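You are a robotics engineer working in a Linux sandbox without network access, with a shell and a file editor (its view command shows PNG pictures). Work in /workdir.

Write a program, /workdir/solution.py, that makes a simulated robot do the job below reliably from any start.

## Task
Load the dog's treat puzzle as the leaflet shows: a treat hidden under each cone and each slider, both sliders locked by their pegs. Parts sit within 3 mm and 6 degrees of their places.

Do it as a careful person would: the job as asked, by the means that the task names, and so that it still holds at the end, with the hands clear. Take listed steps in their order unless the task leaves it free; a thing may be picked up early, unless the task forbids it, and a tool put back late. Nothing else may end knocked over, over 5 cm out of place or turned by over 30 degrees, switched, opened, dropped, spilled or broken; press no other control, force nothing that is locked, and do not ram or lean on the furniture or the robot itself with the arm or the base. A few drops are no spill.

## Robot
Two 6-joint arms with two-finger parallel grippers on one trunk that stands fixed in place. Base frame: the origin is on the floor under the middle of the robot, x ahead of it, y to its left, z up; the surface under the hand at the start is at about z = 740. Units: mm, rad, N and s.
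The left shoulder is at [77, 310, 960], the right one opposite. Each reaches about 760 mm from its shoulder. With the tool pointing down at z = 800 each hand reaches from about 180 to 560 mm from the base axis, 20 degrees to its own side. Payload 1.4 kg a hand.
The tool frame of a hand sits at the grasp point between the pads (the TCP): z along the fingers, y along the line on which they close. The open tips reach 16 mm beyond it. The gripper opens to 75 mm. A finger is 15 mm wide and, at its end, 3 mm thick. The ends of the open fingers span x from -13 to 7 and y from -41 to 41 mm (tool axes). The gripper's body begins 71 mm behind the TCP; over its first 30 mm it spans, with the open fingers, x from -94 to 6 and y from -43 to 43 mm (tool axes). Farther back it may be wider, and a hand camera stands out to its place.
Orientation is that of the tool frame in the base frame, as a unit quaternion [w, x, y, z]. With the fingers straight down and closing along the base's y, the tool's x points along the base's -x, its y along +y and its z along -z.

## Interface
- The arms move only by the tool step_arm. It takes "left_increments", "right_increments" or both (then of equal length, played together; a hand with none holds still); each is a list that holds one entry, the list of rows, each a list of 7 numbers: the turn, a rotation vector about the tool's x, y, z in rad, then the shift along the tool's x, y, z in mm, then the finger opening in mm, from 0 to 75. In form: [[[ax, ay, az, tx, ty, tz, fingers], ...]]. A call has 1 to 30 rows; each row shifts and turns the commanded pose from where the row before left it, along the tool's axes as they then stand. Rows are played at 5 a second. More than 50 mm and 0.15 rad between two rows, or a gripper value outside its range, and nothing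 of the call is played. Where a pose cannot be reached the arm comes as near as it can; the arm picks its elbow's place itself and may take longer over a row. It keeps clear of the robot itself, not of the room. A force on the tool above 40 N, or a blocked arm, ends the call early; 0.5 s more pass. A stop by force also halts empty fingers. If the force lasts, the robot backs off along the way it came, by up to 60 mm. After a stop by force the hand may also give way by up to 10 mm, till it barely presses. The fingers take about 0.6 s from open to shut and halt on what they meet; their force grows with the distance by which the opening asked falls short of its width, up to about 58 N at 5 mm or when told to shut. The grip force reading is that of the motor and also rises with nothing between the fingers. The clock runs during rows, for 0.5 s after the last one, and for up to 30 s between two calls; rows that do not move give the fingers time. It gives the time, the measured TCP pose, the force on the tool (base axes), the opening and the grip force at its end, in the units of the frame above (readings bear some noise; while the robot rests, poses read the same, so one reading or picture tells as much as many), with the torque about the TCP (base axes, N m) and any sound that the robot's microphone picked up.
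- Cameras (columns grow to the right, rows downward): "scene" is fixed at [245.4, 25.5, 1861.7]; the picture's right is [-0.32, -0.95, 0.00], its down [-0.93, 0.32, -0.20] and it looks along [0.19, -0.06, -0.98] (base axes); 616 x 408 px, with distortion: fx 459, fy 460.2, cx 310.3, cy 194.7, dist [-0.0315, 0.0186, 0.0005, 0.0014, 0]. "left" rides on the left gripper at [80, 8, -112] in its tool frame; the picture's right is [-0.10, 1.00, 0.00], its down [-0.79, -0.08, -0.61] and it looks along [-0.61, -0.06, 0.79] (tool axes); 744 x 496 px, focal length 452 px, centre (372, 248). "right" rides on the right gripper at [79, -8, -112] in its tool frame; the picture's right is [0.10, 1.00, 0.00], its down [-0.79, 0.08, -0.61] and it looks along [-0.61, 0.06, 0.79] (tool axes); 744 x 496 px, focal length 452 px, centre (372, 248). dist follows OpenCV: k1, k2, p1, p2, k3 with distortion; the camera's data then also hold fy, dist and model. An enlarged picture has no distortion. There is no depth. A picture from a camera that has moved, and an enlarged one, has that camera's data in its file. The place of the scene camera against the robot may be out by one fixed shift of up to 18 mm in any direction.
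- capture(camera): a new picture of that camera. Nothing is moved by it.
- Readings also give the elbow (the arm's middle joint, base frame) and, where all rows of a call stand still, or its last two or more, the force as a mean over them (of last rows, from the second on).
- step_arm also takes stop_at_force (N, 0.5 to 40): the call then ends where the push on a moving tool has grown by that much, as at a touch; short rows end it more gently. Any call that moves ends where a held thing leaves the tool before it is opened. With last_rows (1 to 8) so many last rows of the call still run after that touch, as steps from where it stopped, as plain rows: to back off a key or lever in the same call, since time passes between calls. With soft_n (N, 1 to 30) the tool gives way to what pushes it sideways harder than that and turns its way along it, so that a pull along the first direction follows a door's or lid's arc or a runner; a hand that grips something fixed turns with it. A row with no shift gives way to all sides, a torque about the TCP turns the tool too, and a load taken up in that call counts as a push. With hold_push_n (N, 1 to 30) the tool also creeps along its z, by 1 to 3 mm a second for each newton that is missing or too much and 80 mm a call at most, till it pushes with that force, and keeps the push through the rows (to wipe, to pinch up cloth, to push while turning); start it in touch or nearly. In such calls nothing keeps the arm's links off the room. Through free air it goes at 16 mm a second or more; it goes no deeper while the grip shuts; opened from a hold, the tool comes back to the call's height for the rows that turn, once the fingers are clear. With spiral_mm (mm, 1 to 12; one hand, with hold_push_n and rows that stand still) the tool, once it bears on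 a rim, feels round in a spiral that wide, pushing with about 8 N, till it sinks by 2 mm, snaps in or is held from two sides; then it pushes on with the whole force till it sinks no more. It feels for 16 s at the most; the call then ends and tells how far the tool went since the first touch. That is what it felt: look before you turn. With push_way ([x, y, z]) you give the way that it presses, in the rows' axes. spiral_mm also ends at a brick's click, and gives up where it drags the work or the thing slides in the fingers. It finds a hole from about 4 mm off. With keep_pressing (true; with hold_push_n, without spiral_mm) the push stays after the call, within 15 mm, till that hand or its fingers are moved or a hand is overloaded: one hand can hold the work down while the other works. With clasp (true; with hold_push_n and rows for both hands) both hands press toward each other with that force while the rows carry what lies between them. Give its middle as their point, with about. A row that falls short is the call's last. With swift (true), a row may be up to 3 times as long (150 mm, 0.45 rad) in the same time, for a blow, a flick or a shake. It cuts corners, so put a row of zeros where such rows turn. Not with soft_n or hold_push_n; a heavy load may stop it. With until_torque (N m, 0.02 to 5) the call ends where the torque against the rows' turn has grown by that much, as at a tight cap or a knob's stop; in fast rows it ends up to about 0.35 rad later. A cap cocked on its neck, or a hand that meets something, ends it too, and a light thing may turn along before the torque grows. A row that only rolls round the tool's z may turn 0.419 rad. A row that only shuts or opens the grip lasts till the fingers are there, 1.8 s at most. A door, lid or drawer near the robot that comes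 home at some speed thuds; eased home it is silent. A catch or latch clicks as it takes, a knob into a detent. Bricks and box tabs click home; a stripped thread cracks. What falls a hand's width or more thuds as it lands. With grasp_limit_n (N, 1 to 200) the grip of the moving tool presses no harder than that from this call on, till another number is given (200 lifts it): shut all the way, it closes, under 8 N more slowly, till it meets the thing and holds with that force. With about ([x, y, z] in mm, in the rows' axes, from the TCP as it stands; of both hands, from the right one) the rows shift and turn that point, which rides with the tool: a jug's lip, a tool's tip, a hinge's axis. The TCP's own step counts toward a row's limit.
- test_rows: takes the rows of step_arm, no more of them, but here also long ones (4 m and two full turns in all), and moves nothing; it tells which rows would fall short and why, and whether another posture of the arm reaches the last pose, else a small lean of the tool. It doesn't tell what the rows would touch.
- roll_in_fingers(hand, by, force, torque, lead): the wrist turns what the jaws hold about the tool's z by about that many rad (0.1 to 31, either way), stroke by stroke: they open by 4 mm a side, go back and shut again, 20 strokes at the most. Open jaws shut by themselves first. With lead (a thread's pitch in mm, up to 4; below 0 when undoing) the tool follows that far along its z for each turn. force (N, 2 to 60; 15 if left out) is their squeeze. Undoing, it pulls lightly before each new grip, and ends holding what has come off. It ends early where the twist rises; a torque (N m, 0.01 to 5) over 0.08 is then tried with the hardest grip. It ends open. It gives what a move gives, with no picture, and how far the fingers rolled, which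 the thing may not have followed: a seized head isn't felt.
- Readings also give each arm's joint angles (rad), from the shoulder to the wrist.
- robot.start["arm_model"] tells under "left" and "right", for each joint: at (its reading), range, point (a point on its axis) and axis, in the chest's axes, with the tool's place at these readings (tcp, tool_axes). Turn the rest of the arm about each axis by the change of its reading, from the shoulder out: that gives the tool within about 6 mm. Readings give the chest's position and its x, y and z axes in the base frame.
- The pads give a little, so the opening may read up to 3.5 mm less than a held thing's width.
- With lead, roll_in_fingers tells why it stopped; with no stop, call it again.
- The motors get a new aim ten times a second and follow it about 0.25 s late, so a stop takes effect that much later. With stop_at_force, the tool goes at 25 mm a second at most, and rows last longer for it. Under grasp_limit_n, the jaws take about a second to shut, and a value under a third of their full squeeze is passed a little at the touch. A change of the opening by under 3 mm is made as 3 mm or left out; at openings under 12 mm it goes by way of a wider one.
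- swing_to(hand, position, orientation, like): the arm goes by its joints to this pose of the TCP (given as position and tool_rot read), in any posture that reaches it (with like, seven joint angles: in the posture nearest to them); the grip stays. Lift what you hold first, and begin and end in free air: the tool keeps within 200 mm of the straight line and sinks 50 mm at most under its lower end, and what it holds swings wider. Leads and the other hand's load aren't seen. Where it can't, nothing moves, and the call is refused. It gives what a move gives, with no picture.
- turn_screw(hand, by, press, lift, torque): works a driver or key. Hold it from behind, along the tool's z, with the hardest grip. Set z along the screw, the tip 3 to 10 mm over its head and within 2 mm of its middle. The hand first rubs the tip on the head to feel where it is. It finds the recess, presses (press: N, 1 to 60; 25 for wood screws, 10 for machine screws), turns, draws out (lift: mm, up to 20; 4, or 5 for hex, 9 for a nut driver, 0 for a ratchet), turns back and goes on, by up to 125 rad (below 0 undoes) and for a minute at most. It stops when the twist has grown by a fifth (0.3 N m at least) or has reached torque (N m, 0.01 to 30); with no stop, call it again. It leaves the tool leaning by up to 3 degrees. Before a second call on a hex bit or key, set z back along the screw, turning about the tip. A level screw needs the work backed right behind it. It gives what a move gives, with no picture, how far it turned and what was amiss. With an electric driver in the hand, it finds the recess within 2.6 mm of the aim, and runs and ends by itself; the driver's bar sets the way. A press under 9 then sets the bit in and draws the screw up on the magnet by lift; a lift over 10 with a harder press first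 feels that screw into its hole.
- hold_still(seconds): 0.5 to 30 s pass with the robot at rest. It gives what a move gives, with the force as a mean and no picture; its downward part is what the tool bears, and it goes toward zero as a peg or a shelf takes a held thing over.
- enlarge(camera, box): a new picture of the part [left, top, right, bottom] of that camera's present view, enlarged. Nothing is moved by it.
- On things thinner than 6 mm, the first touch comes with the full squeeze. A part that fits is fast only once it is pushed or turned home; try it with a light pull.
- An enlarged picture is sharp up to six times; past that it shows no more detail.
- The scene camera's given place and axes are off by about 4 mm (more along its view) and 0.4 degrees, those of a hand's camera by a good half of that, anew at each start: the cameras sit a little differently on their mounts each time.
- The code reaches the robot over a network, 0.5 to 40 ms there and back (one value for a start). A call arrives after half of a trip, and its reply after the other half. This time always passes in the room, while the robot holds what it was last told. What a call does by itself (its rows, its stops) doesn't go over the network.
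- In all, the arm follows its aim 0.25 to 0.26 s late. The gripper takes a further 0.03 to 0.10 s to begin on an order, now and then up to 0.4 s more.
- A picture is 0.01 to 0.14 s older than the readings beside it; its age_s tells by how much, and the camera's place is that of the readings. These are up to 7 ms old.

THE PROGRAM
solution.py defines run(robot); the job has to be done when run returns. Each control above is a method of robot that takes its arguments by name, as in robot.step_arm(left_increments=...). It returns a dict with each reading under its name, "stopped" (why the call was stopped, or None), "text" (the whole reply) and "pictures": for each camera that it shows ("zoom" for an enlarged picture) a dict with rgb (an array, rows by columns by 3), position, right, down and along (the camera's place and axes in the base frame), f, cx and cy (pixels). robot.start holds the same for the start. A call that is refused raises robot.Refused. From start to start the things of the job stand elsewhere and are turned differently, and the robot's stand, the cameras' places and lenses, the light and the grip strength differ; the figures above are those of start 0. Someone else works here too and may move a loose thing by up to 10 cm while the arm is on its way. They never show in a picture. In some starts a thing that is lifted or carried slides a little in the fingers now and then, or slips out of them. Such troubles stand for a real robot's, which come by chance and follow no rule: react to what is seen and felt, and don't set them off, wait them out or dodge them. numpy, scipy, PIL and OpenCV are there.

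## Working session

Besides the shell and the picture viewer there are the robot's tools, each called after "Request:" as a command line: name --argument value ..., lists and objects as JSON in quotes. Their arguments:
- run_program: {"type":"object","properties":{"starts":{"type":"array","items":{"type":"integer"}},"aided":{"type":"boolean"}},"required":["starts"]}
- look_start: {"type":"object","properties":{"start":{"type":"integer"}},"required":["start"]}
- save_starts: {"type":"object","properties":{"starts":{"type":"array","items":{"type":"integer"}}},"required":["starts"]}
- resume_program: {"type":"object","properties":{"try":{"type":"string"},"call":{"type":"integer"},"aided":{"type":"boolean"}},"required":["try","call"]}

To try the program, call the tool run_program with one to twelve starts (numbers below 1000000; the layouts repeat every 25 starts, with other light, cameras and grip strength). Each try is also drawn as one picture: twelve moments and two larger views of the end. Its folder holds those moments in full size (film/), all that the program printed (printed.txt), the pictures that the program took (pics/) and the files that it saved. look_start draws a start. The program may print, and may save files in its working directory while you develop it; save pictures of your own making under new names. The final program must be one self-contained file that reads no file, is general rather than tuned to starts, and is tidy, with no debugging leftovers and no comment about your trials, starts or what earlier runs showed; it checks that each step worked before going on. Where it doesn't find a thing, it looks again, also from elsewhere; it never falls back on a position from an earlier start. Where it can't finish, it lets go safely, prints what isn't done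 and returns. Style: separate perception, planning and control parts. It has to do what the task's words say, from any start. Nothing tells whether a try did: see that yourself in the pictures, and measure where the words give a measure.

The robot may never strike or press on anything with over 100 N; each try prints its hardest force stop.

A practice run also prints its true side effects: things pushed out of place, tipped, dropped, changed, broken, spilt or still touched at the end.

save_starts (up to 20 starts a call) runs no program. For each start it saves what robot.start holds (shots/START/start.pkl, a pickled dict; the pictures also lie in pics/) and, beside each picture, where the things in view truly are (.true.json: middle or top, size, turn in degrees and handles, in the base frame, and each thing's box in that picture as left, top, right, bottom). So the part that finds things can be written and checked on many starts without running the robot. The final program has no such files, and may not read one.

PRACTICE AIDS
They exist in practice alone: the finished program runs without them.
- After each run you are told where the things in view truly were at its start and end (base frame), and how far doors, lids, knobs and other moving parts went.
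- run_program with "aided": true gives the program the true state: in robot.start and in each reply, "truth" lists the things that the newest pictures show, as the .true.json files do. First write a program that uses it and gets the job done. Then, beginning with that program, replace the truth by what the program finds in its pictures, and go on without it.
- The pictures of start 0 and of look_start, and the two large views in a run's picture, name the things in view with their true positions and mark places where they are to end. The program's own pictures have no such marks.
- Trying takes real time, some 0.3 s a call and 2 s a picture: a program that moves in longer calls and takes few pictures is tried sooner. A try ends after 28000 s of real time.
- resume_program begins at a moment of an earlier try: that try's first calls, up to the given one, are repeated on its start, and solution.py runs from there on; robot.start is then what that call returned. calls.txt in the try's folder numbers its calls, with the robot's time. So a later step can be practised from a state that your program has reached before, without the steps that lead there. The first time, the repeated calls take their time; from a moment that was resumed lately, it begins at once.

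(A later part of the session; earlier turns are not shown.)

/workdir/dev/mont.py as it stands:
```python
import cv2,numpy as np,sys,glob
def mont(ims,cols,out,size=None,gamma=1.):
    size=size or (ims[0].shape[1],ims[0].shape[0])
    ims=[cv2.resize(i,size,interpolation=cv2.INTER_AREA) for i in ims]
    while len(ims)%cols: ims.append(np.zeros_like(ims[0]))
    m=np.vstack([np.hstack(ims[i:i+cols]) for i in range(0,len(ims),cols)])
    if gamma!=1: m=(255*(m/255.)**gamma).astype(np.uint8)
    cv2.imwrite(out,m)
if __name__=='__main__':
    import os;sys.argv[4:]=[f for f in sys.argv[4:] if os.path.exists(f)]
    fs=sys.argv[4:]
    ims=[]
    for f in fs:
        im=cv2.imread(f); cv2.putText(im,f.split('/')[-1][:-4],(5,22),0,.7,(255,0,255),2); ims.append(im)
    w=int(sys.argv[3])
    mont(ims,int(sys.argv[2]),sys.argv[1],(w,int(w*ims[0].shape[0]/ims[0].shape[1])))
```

```bash
cd /workdir/runs; awk -F'[][]' '$2>=570 && $2<=770' 030_start26/log.txt | grep -E "held|fit peg|SETBACK|SET_DOWN|RELEASE|INSERT|TILTED|SURVEY" | cut -c1-170 | awk 'NR<=30 || NR>75' | head -70; rm -f /tmp/m.png; python3 ../dev/mont.py /tmp/m.png 4 480 030_start26/d/0{548,551,564,567,570}_peg.jpg $(ls 030_start26/d/*_peg.jpg | awk -F/ '{n=substr($3,1,4)+0; if(n>575) print}' | awk 'NR%5==0' | head -7)
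```

```text
[570]  fit peg 86/169 [-0.08  0.26  0.01  1.45 -0.57 -1.66] at [549.47 -88.61 768.24]
[570]   held [26.16  0.07 43.39] ax [-0.65  0.   -0.76] on board [91.75 48.52 24.37] axis [0.57 0.2 ] yaw -0.2
[573]  fit peg 101/170 [ 0.08  0.51  0.01 -0.12  0.05 -0.4 ] at [547.48 -86.43 766.46]
[573]   held [26.52  0.08 43.6 ] ax [-0.66  0.   -0.75] on board [89.73 48.64 21.82] axis [1.   0.23] yaw -0.1
[576]  fit peg 81/169 [-0.16 -0.31 -0.01  0.74 -0.25 -0.15] at [548.49 -85.41 767.78]
[576]   held [26.03  0.06 44.23] ax [-0.66  0.   -0.76] on board [90.23 49.94 22.99] axis [-0.1   0.19] yaw -0.0
[579]  fit peg 103/169 [ 0.47  0.99  0.01 -2.35  0.83  0.63] at [546.28 -84.32 770.53]
[579]   held [27.48  0.18 42.11] ax [-0.67  0.   -0.74] on board [87.95 50.59 25.67] axis [ 0.84 -0.11] yaw -0.0
[582]  fit peg 81/174 [-0.32 -0.18 -0.03  1.44 -0.4  -2.72] at [549.67 -85.54 767.91]
[582]   held [28.21  0.19 45.13] ax [-0.67  0.01 -0.75] on board [91.28 50.74 23.65] axis [-0.33 -0.03] yaw 0.0
[585]  fit peg 96/175 [ 0.27  0.37  0.01  1.04 -0.43 -0.52] at [550.89 -86.96 767.89]
[585]   held [27.73  0.07 46.26] ax [-0.67  0.   -0.74] on board [92.35 50.5  23.13] axis [ 0.12 -0.19] yaw 0.1
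[590]  fit peg 88/175 [ 0.22  0.53  0.   -0.76  0.33  0.52] at [548.69 -86.93 770.19]
[590]   held [27.99  0.17 45.32] ax [-0.68  0.   -0.73] on board [90.82 49.08 25.29] axis [0.23 0.2 ] yaw -0.1
[593]  fit peg 80/175 [-0.03  0.05  0.   -0.27  0.1   0.14] at [546.22 -86.76 769.83]
[593]   held [28.1   0.18 45.02] ax [-0.68  0.   -0.73] on board [89.16 48.15 25.06] axis [0.11 0.16] yaw -0.1
[596]  fit peg 86/174 [ 0.33  1.07  0.02  1.07 -0.2   1.04] at [548.7  -84.72 771.8 ]
[596]   held [26.6   0.31 45.01] ax [-0.69  0.   -0.72] on board [90.68 50.76 27.52] axis [ 1.05 -0.08] yaw -0.0
[599]  fit peg 85/175 [-0.06  0.05  0.    0.21 -0.02 -0.08] at [547.22 -85.35 768.76]
[599]   held [26.5   0.35 45.21] ax [-0.69  0.   -0.72] on board [89.39 49.79 24.  ] axis [0.46 0.15] yaw -0.0
[603]  fit peg 97/172 [-0.05 -0.61  0.    0.12  0.21  0.63] at [550.04 -83.73 770.9 ]
[603]   held [26.03  0.59 44.79] ax [-0.69  0.   -0.73] on board [90.87 53.29 26.16] axis [-0.78 -0.28] yaw 0.1
[606]  fit peg 88/172 [-0.04 -0.03 -0.01  0.05 -0.02  0.02] at [549.74 -85.1  770.5 ]
[606]   held [25.98  0.59 44.82] ax [-0.69  0.   -0.73] on board [90.43 52.82 25.77] axis [-0.6 -0. ] yaw 0.1
[609]  fit peg 97/173 [ 0.27  0.22  0.   -1.34  0.33  0.35] at [546.39 -86.85 769.21]
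[609]   held [26.74  0.52 43.61] ax [-0.69 -0.   -0.72] on board [87.64 49.85 24.35] axis [ 0.4  -0.15] yaw 0.1
[612]  fit peg 93/172 [ 0.06  0.21  0.01 -0.06 -0.01 -0.09] at [548.24 -86.98 769.77]
[612]   held [26.84  0.5  43.63] ax [-0.69 -0.   -0.72] on board [89.98 49.38 24.98] axis [ 0.33 -0.03] yaw -0.2
[615]  fit peg 97/172 [-0.48 -0.29 -0.02  0.97 -0.28 -0.12] at [549.53 -86.08 770.75]
[615]   held [26.2   0.51 44.42] ax [-0.69  0.01 -0.73] on board [91.69 50.18 26.14] axis [-0.16  0.27] yaw -0.2
[720]   TILTED [('peg', [385.0, -305.0, 831.0], 44)]
[723]  fit peg 94/156 [ 0.43  0.78 -0.06 -1.6   0.26  0.36] at [545.59 -83.52 823.57]
[723]   held [32.9   0.9  36.65] ax [-0.83 -0.   -0.55] on board [75.31 54.94 76.41] axis [-2.29  1.26] yaw 7.7
[725] SETBACK the board is not where it should be
[735] SURVEY board [ 447.03 -106.37] -16.6 [('c', 591, -453), ('c', 503, 97), ('c', 495, 313)] placed t[-0.5  0.4] t[-1.5  1.1] t[-0.7 -0.6] t[ 1.6 -0.3] t[0.6 2.1] s[0.7
[735]   TILTED [('peg', [386.0, -307.0, 832.0], 44)]
[735] SET_DOWN
[737]  fit peg 101/158 [-0.03  0.53 -0.   -0.56  0.07 -0.08] at [418.83 181.03 765.85]
[737]   held [33.26  1.07 36.25] ax [-0.84 -0.   -0.55] 
[738] RELEASE
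[751] SURVEY board [ 447.02 -106.38] -16.6 [('p', 414, 180), ('c', 591, -453), ('c', 503, 97), ('c', 495, 313)] placed t[-0.5  0.4] t[-1.5  1.1] t[-0.7 -0.6] t[ 1.6 -0.3]
[755]  fit peg 183/200 [ 0.19  0.1  -0.    0.39 -1.07 -0.54] at [410.85 178.97 738.44]
[757]  fit peg 185/203 [-0.21  0.04  0.02 -0.18 -0.49 -0.31] at [410.67 178.49 738.13]
[759]  fit peg 185/201 [ 0.16  0.05 -0.01 -0.22  0.28  0.11] at [410.45 178.77 738.24]
[762]  fit peg 135/164 [-0.04  0.05  0.   -0.04  0.46  0.17] at [411.38 178.77 762.19]
[762]   held [29.51  0.04 36.56] ax [-0.71 -0.   -0.71] 
[765]  fit peg 47/164 [-0.18  0.13 -0.01  1.16 -0.54 -0.48] at [548.39 -85.45 823.61]
[765] SETBACK the peg is not where it should be
```

View /tmp/m.png

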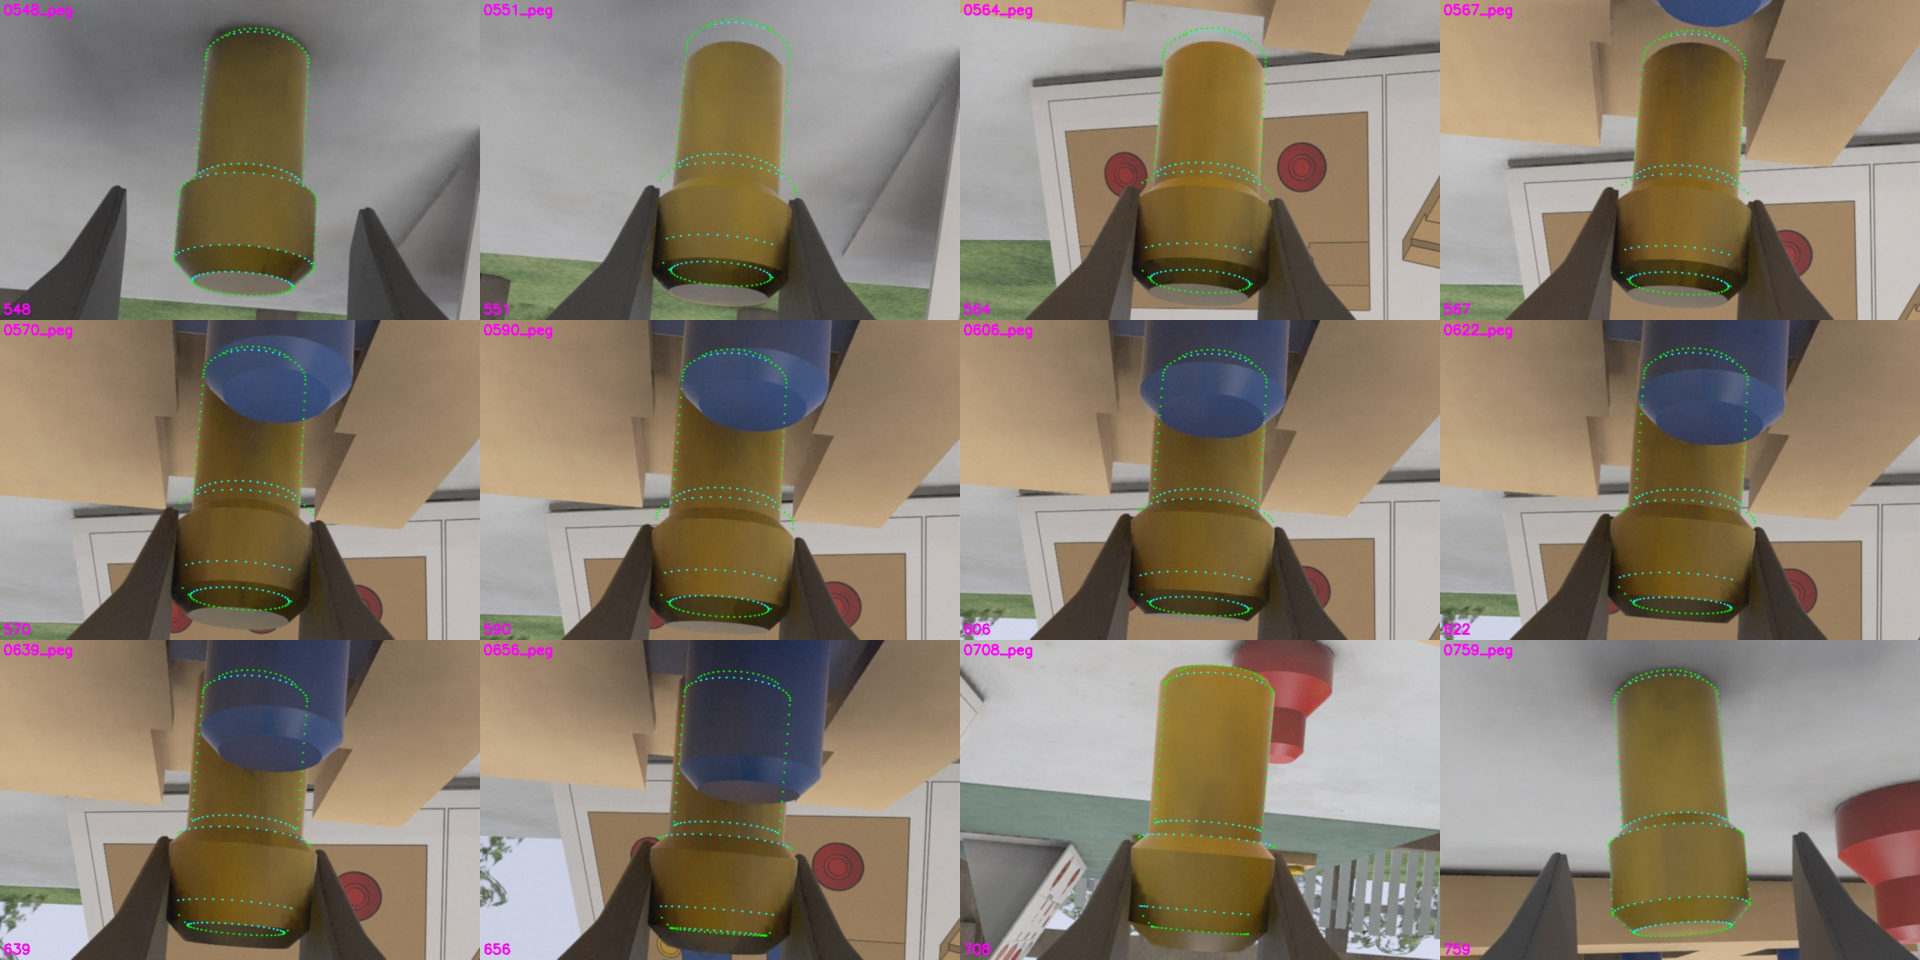

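```bash
cd /workdir/runs; awk -F'[][]' '$2>=500 && $2<=616' 030_start4/log.txt | grep -E "held|SETBACK|TRANSFER|INSERT" | cut -c1-150 | head -24; echo; awk -F'[][]' '$2>=600 && $2<=745' 030_start9/log.txt | grep -E "held|SETBACK|TRANSFER|INSERT" | cut -c1-150 | tail -38 | head -22; rm -f /tmp/m.png; python3 ../dev/mont.py /tmp/m.png 4 480 $(ls 030_start4/d/*_peg.jpg | awk -F/ '{n=substr($3,1,4)+0; if(n>520&&n<616) print}' | awk 'NR%8==1' | head -3) $(ls 030_start4/d/*_board.jpg | awk -F/ '{n=substr($3,1,4)+0; if(n>560&&n<616) print}' | head -1) $(ls 030_start9/d/*_cone.jpg | awk -F/ '{n=substr($3,1,4)+0; if(n>660&&n<734) print}' | awk 'NR%8==1' | head -3) $(ls 030_start9/d/*_board.jpg | awk -F/ '{n=substr($3,1,4)+0; if(n>700&&n<734) print}' | head -1) 030_start7/d/0622_scene.jpg 030_start9/d/0601_look.jpg 030_start6/d/0409_look.jpg 030_start10/d/0390*.jpg
```

```text
[502]   held [29.27  0.45 36.15] ax [-0.71 -0.01 -0.71] on board [88.95 50.32 25.86] axis [ 0.07 -0.2 ] yaw -139.9
[505]   held [29.26  0.44 36.13] ax [-0.71 -0.01 -0.71] on board [90.63 48.06 21.58] axis [-0.12  0.05] yaw -139.9
[508]   held [29.26  0.44 36.15] ax [-0.71 -0.01 -0.71] on board [89.24 49.93 24.67] axis [ 0.05 -0.21] yaw -139.9
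[513]   held [32.26  0.52 32.81] ax [-0.7  -0.01 -0.72] on board [92.33 49.44 23.19] axis [ 1.12 -0.41] yaw -140.2
[516]   held [32.73  0.54 31.98] ax [-0.72 -0.02 -0.7 ] on board [90.68 51.17 28.52] axis [-0.98  1.09] yaw -140.0
[519]   held [31.96  0.48 32.87] ax [-0.73 -0.01 -0.69] on board [90.72 48.86 21.89] axis [-1.23  0.38] yaw -140.0
[522]   held [31.98  0.46 32.83] ax [-0.73 -0.01 -0.69] on board [89.89 48.65 24.02] axis [-0.8  -0.07] yaw -139.9
[525]   held [32.01  0.46 32.75] ax [-0.73 -0.01 -0.69] on board [89.34 49.91 24.52] axis [-0.01 -0.08] yaw -139.9
[530]   held [31.92  0.42 32.93] ax [-0.73 -0.01 -0.69] on board [89.94 51.89 24.98] axis [ 0.63 -0.2 ] yaw -139.8
[533]   held [32.12  0.43 32.66] ax [-0.73 -0.01 -0.69] on board [90.42 51.67 28.26] axis [0.25 0.23] yaw -139.9
[536]   held [32.03  0.41 32.74] ax [-0.73 -0.01 -0.69] on board [92.15 50.87 25.31] axis [-0.04  0.15] yaw -139.9
[539]   held [32.03  0.41 32.78] ax [-0.73 -0.01 -0.69] on board [91.39 52.3  26.29] axis [ 0.   -0.02] yaw -140.0
[542]   held [32.02  0.39 32.78] ax [-0.73 -0.01 -0.69] on board [90.1  51.44 25.07] axis [-0.1  -0.19] yaw -139.9
[547]   held [31.94  0.36 32.89] ax [-0.72 -0.   -0.69] on board [89.61 49.7  22.4 ] axis [-0.09 -0.31] yaw -140.2
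[550]   held [32.04  0.36 32.85] ax [-0.73 -0.   -0.69] on board [89.28 48.64 24.92] axis [-0.19  0.06] yaw -140.1
[555]   held [31.97  0.31 32.89] ax [-0.72 -0.   -0.69] on board [89.41 49.57 24.31] axis [-0.05 -0.5 ] yaw -140.2
[558]   held [31.86  0.27 33.01] ax [-0.72 -0.   -0.69] on board [89.14 49.65 26.14] axis [ 0.23 -0.1 ] yaw -139.9
[561]   held [31.8   0.25 33.26] ax [-0.72 -0.   -0.69] on board [91.72 48.65 24.09] axis [-0.19  0.43] yaw -139.9
[564]   held [31.99  0.27 32.99] ax [-0.73 -0.   -0.69] on board [91.78 48.7  24.83] axis [-0.2   0.47] yaw -140.0
[567]   held [31.94  0.25 32.96] ax [-0.72  0.   -0.69] on board [90.86 50.98 26.2 ] axis [ 0.01 -0.09] yaw -140.1
[570]   held [31.98  0.25 32.94] ax [-0.73  0.   -0.69] on board [91.12 50.63 25.54] axis [-0.1  -0.02] yaw -140.1
[575]   held [31.92  0.21 33.12] ax [-0.73  0.   -0.69] on board [89.24 50.23 23.99] axis [ 0.31 -0.2 ] yaw -139.8
[579]   held [31.94  0.21 33.08] ax [-0.73  0.   -0.69] on board [88.99 50.44 22.92] axis [-0.25  0.36] yaw -139.8
[582]   held [32.08  0.23 32.85] ax [-0.73 -0.   -0.69] on board [90.25 52.58 27.24] axis [-0.2  -0.16] yaw -140.2

[601] SETBACK the peg is not where it should be
[611] TRANSFER ('right', 'peg', array([ 499.09, -251.37,  740.  ]), 'tilt', 35, 'peg behind slider 2', np.float64(0.43))
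[622]   held [24.22  0.17 41.97] ax [-0.58  0.   -0.81] 
[625]   held [24.14  0.26 42.15] ax [-0.58 -0.   -0.81] on board [90.12 50.49 84.85] axis [0.04 0.02] yaw -79.8
[628]   held [24.21  0.16 42.01] ax [-0.58 -0.   -0.81] on board [89.25 50.48 40.51] axis [0.15 0.27] yaw -79.8
[628] INSERT
[631]   held [23.92  0.2  42.35] ax [-0.58  0.   -0.82] on board [90.   50.67 24.92] axis [0.02 0.29] yaw -79.7
[635]   held [23.79  0.18 42.53] ax [-0.58  0.   -0.82] on board [90.3  50.64  7.95] axis [-0.2   0.24] yaw -80.0
[648] TRANSFER ('right', 'cone', array([ 575.72, -423.25,  740.  ]), 'tilt', 25, 'cone 3', np.float64(0.04))
[659]   held [16.85  0.1  43.99] ax [-0.42  0.   -0.91] 
[662]   held [16.92  0.   43.88] ax [-0.42  0.01 -0.91] on board [ 94.31 -50.83  85.11] axis [0.1  0.09] yaw 69.8
[665]   held [17.02 -0.06 43.73] ax [-0.42  0.01 -0.91] on board [ 94.69 -50.84  41.01] axis [0.3  0.11] yaw 69.9
[665] INSERT
[668]   held [17.06 -0.1  43.74] ax [-0.42  0.01 -0.91] on board [ 93.9  -50.99  35.05] axis [0.52 0.18] yaw 70.0
[671]   held [17.08 -0.11 43.77] ax [-0.42  0.01 -0.91] on board [ 94.55 -50.23  33.42] axis [0.22 0.1 ] yaw 69.9
[674]   held [17.05 -0.1  43.77] ax [-0.42  0.01 -0.91] on board [ 94.04 -50.19  33.69] axis [0.21 0.06] yaw 69.9
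[677]   held [16.99 -0.1  43.77] ax [-0.42  0.01 -0.91] on board [ 95.17 -49.75  35.51] axis [-0.08 -0.11] yaw 70.0
[681]   held [17.2  -0.11 43.66] ax [-0.42  0.01 -0.91] on board [ 95.51 -49.67  24.31] axis [-0.14 -0.08] yaw 70.0
[684]   held [16.98 -0.07 43.81] ax [-0.42  0.01 -0.91] on board [ 96.18 -49.4   34.26] axis [-0.25 -0.17] yaw 70.0
[687]   held [17.11 -0.13 43.7 ] ax [-0.42  0.01 -0.91] on board [ 95.34 -49.6   36.27] axis [-0.11 -0.1 ] yaw 70.0
[692]   held [17.02 -0.11 43.8 ] ax [-0.42  0.01 -0.91] on board [ 94.68 -48.65  34.77] axis [-0.06 -0.1 ] yaw 70.1
[697]   held [17.04 -0.12 43.78] ax [-0.42  0.01 -0.91] on board [ 94.74 -49.01  35.79] axis [0.09 0.08] yaw 70.0
```

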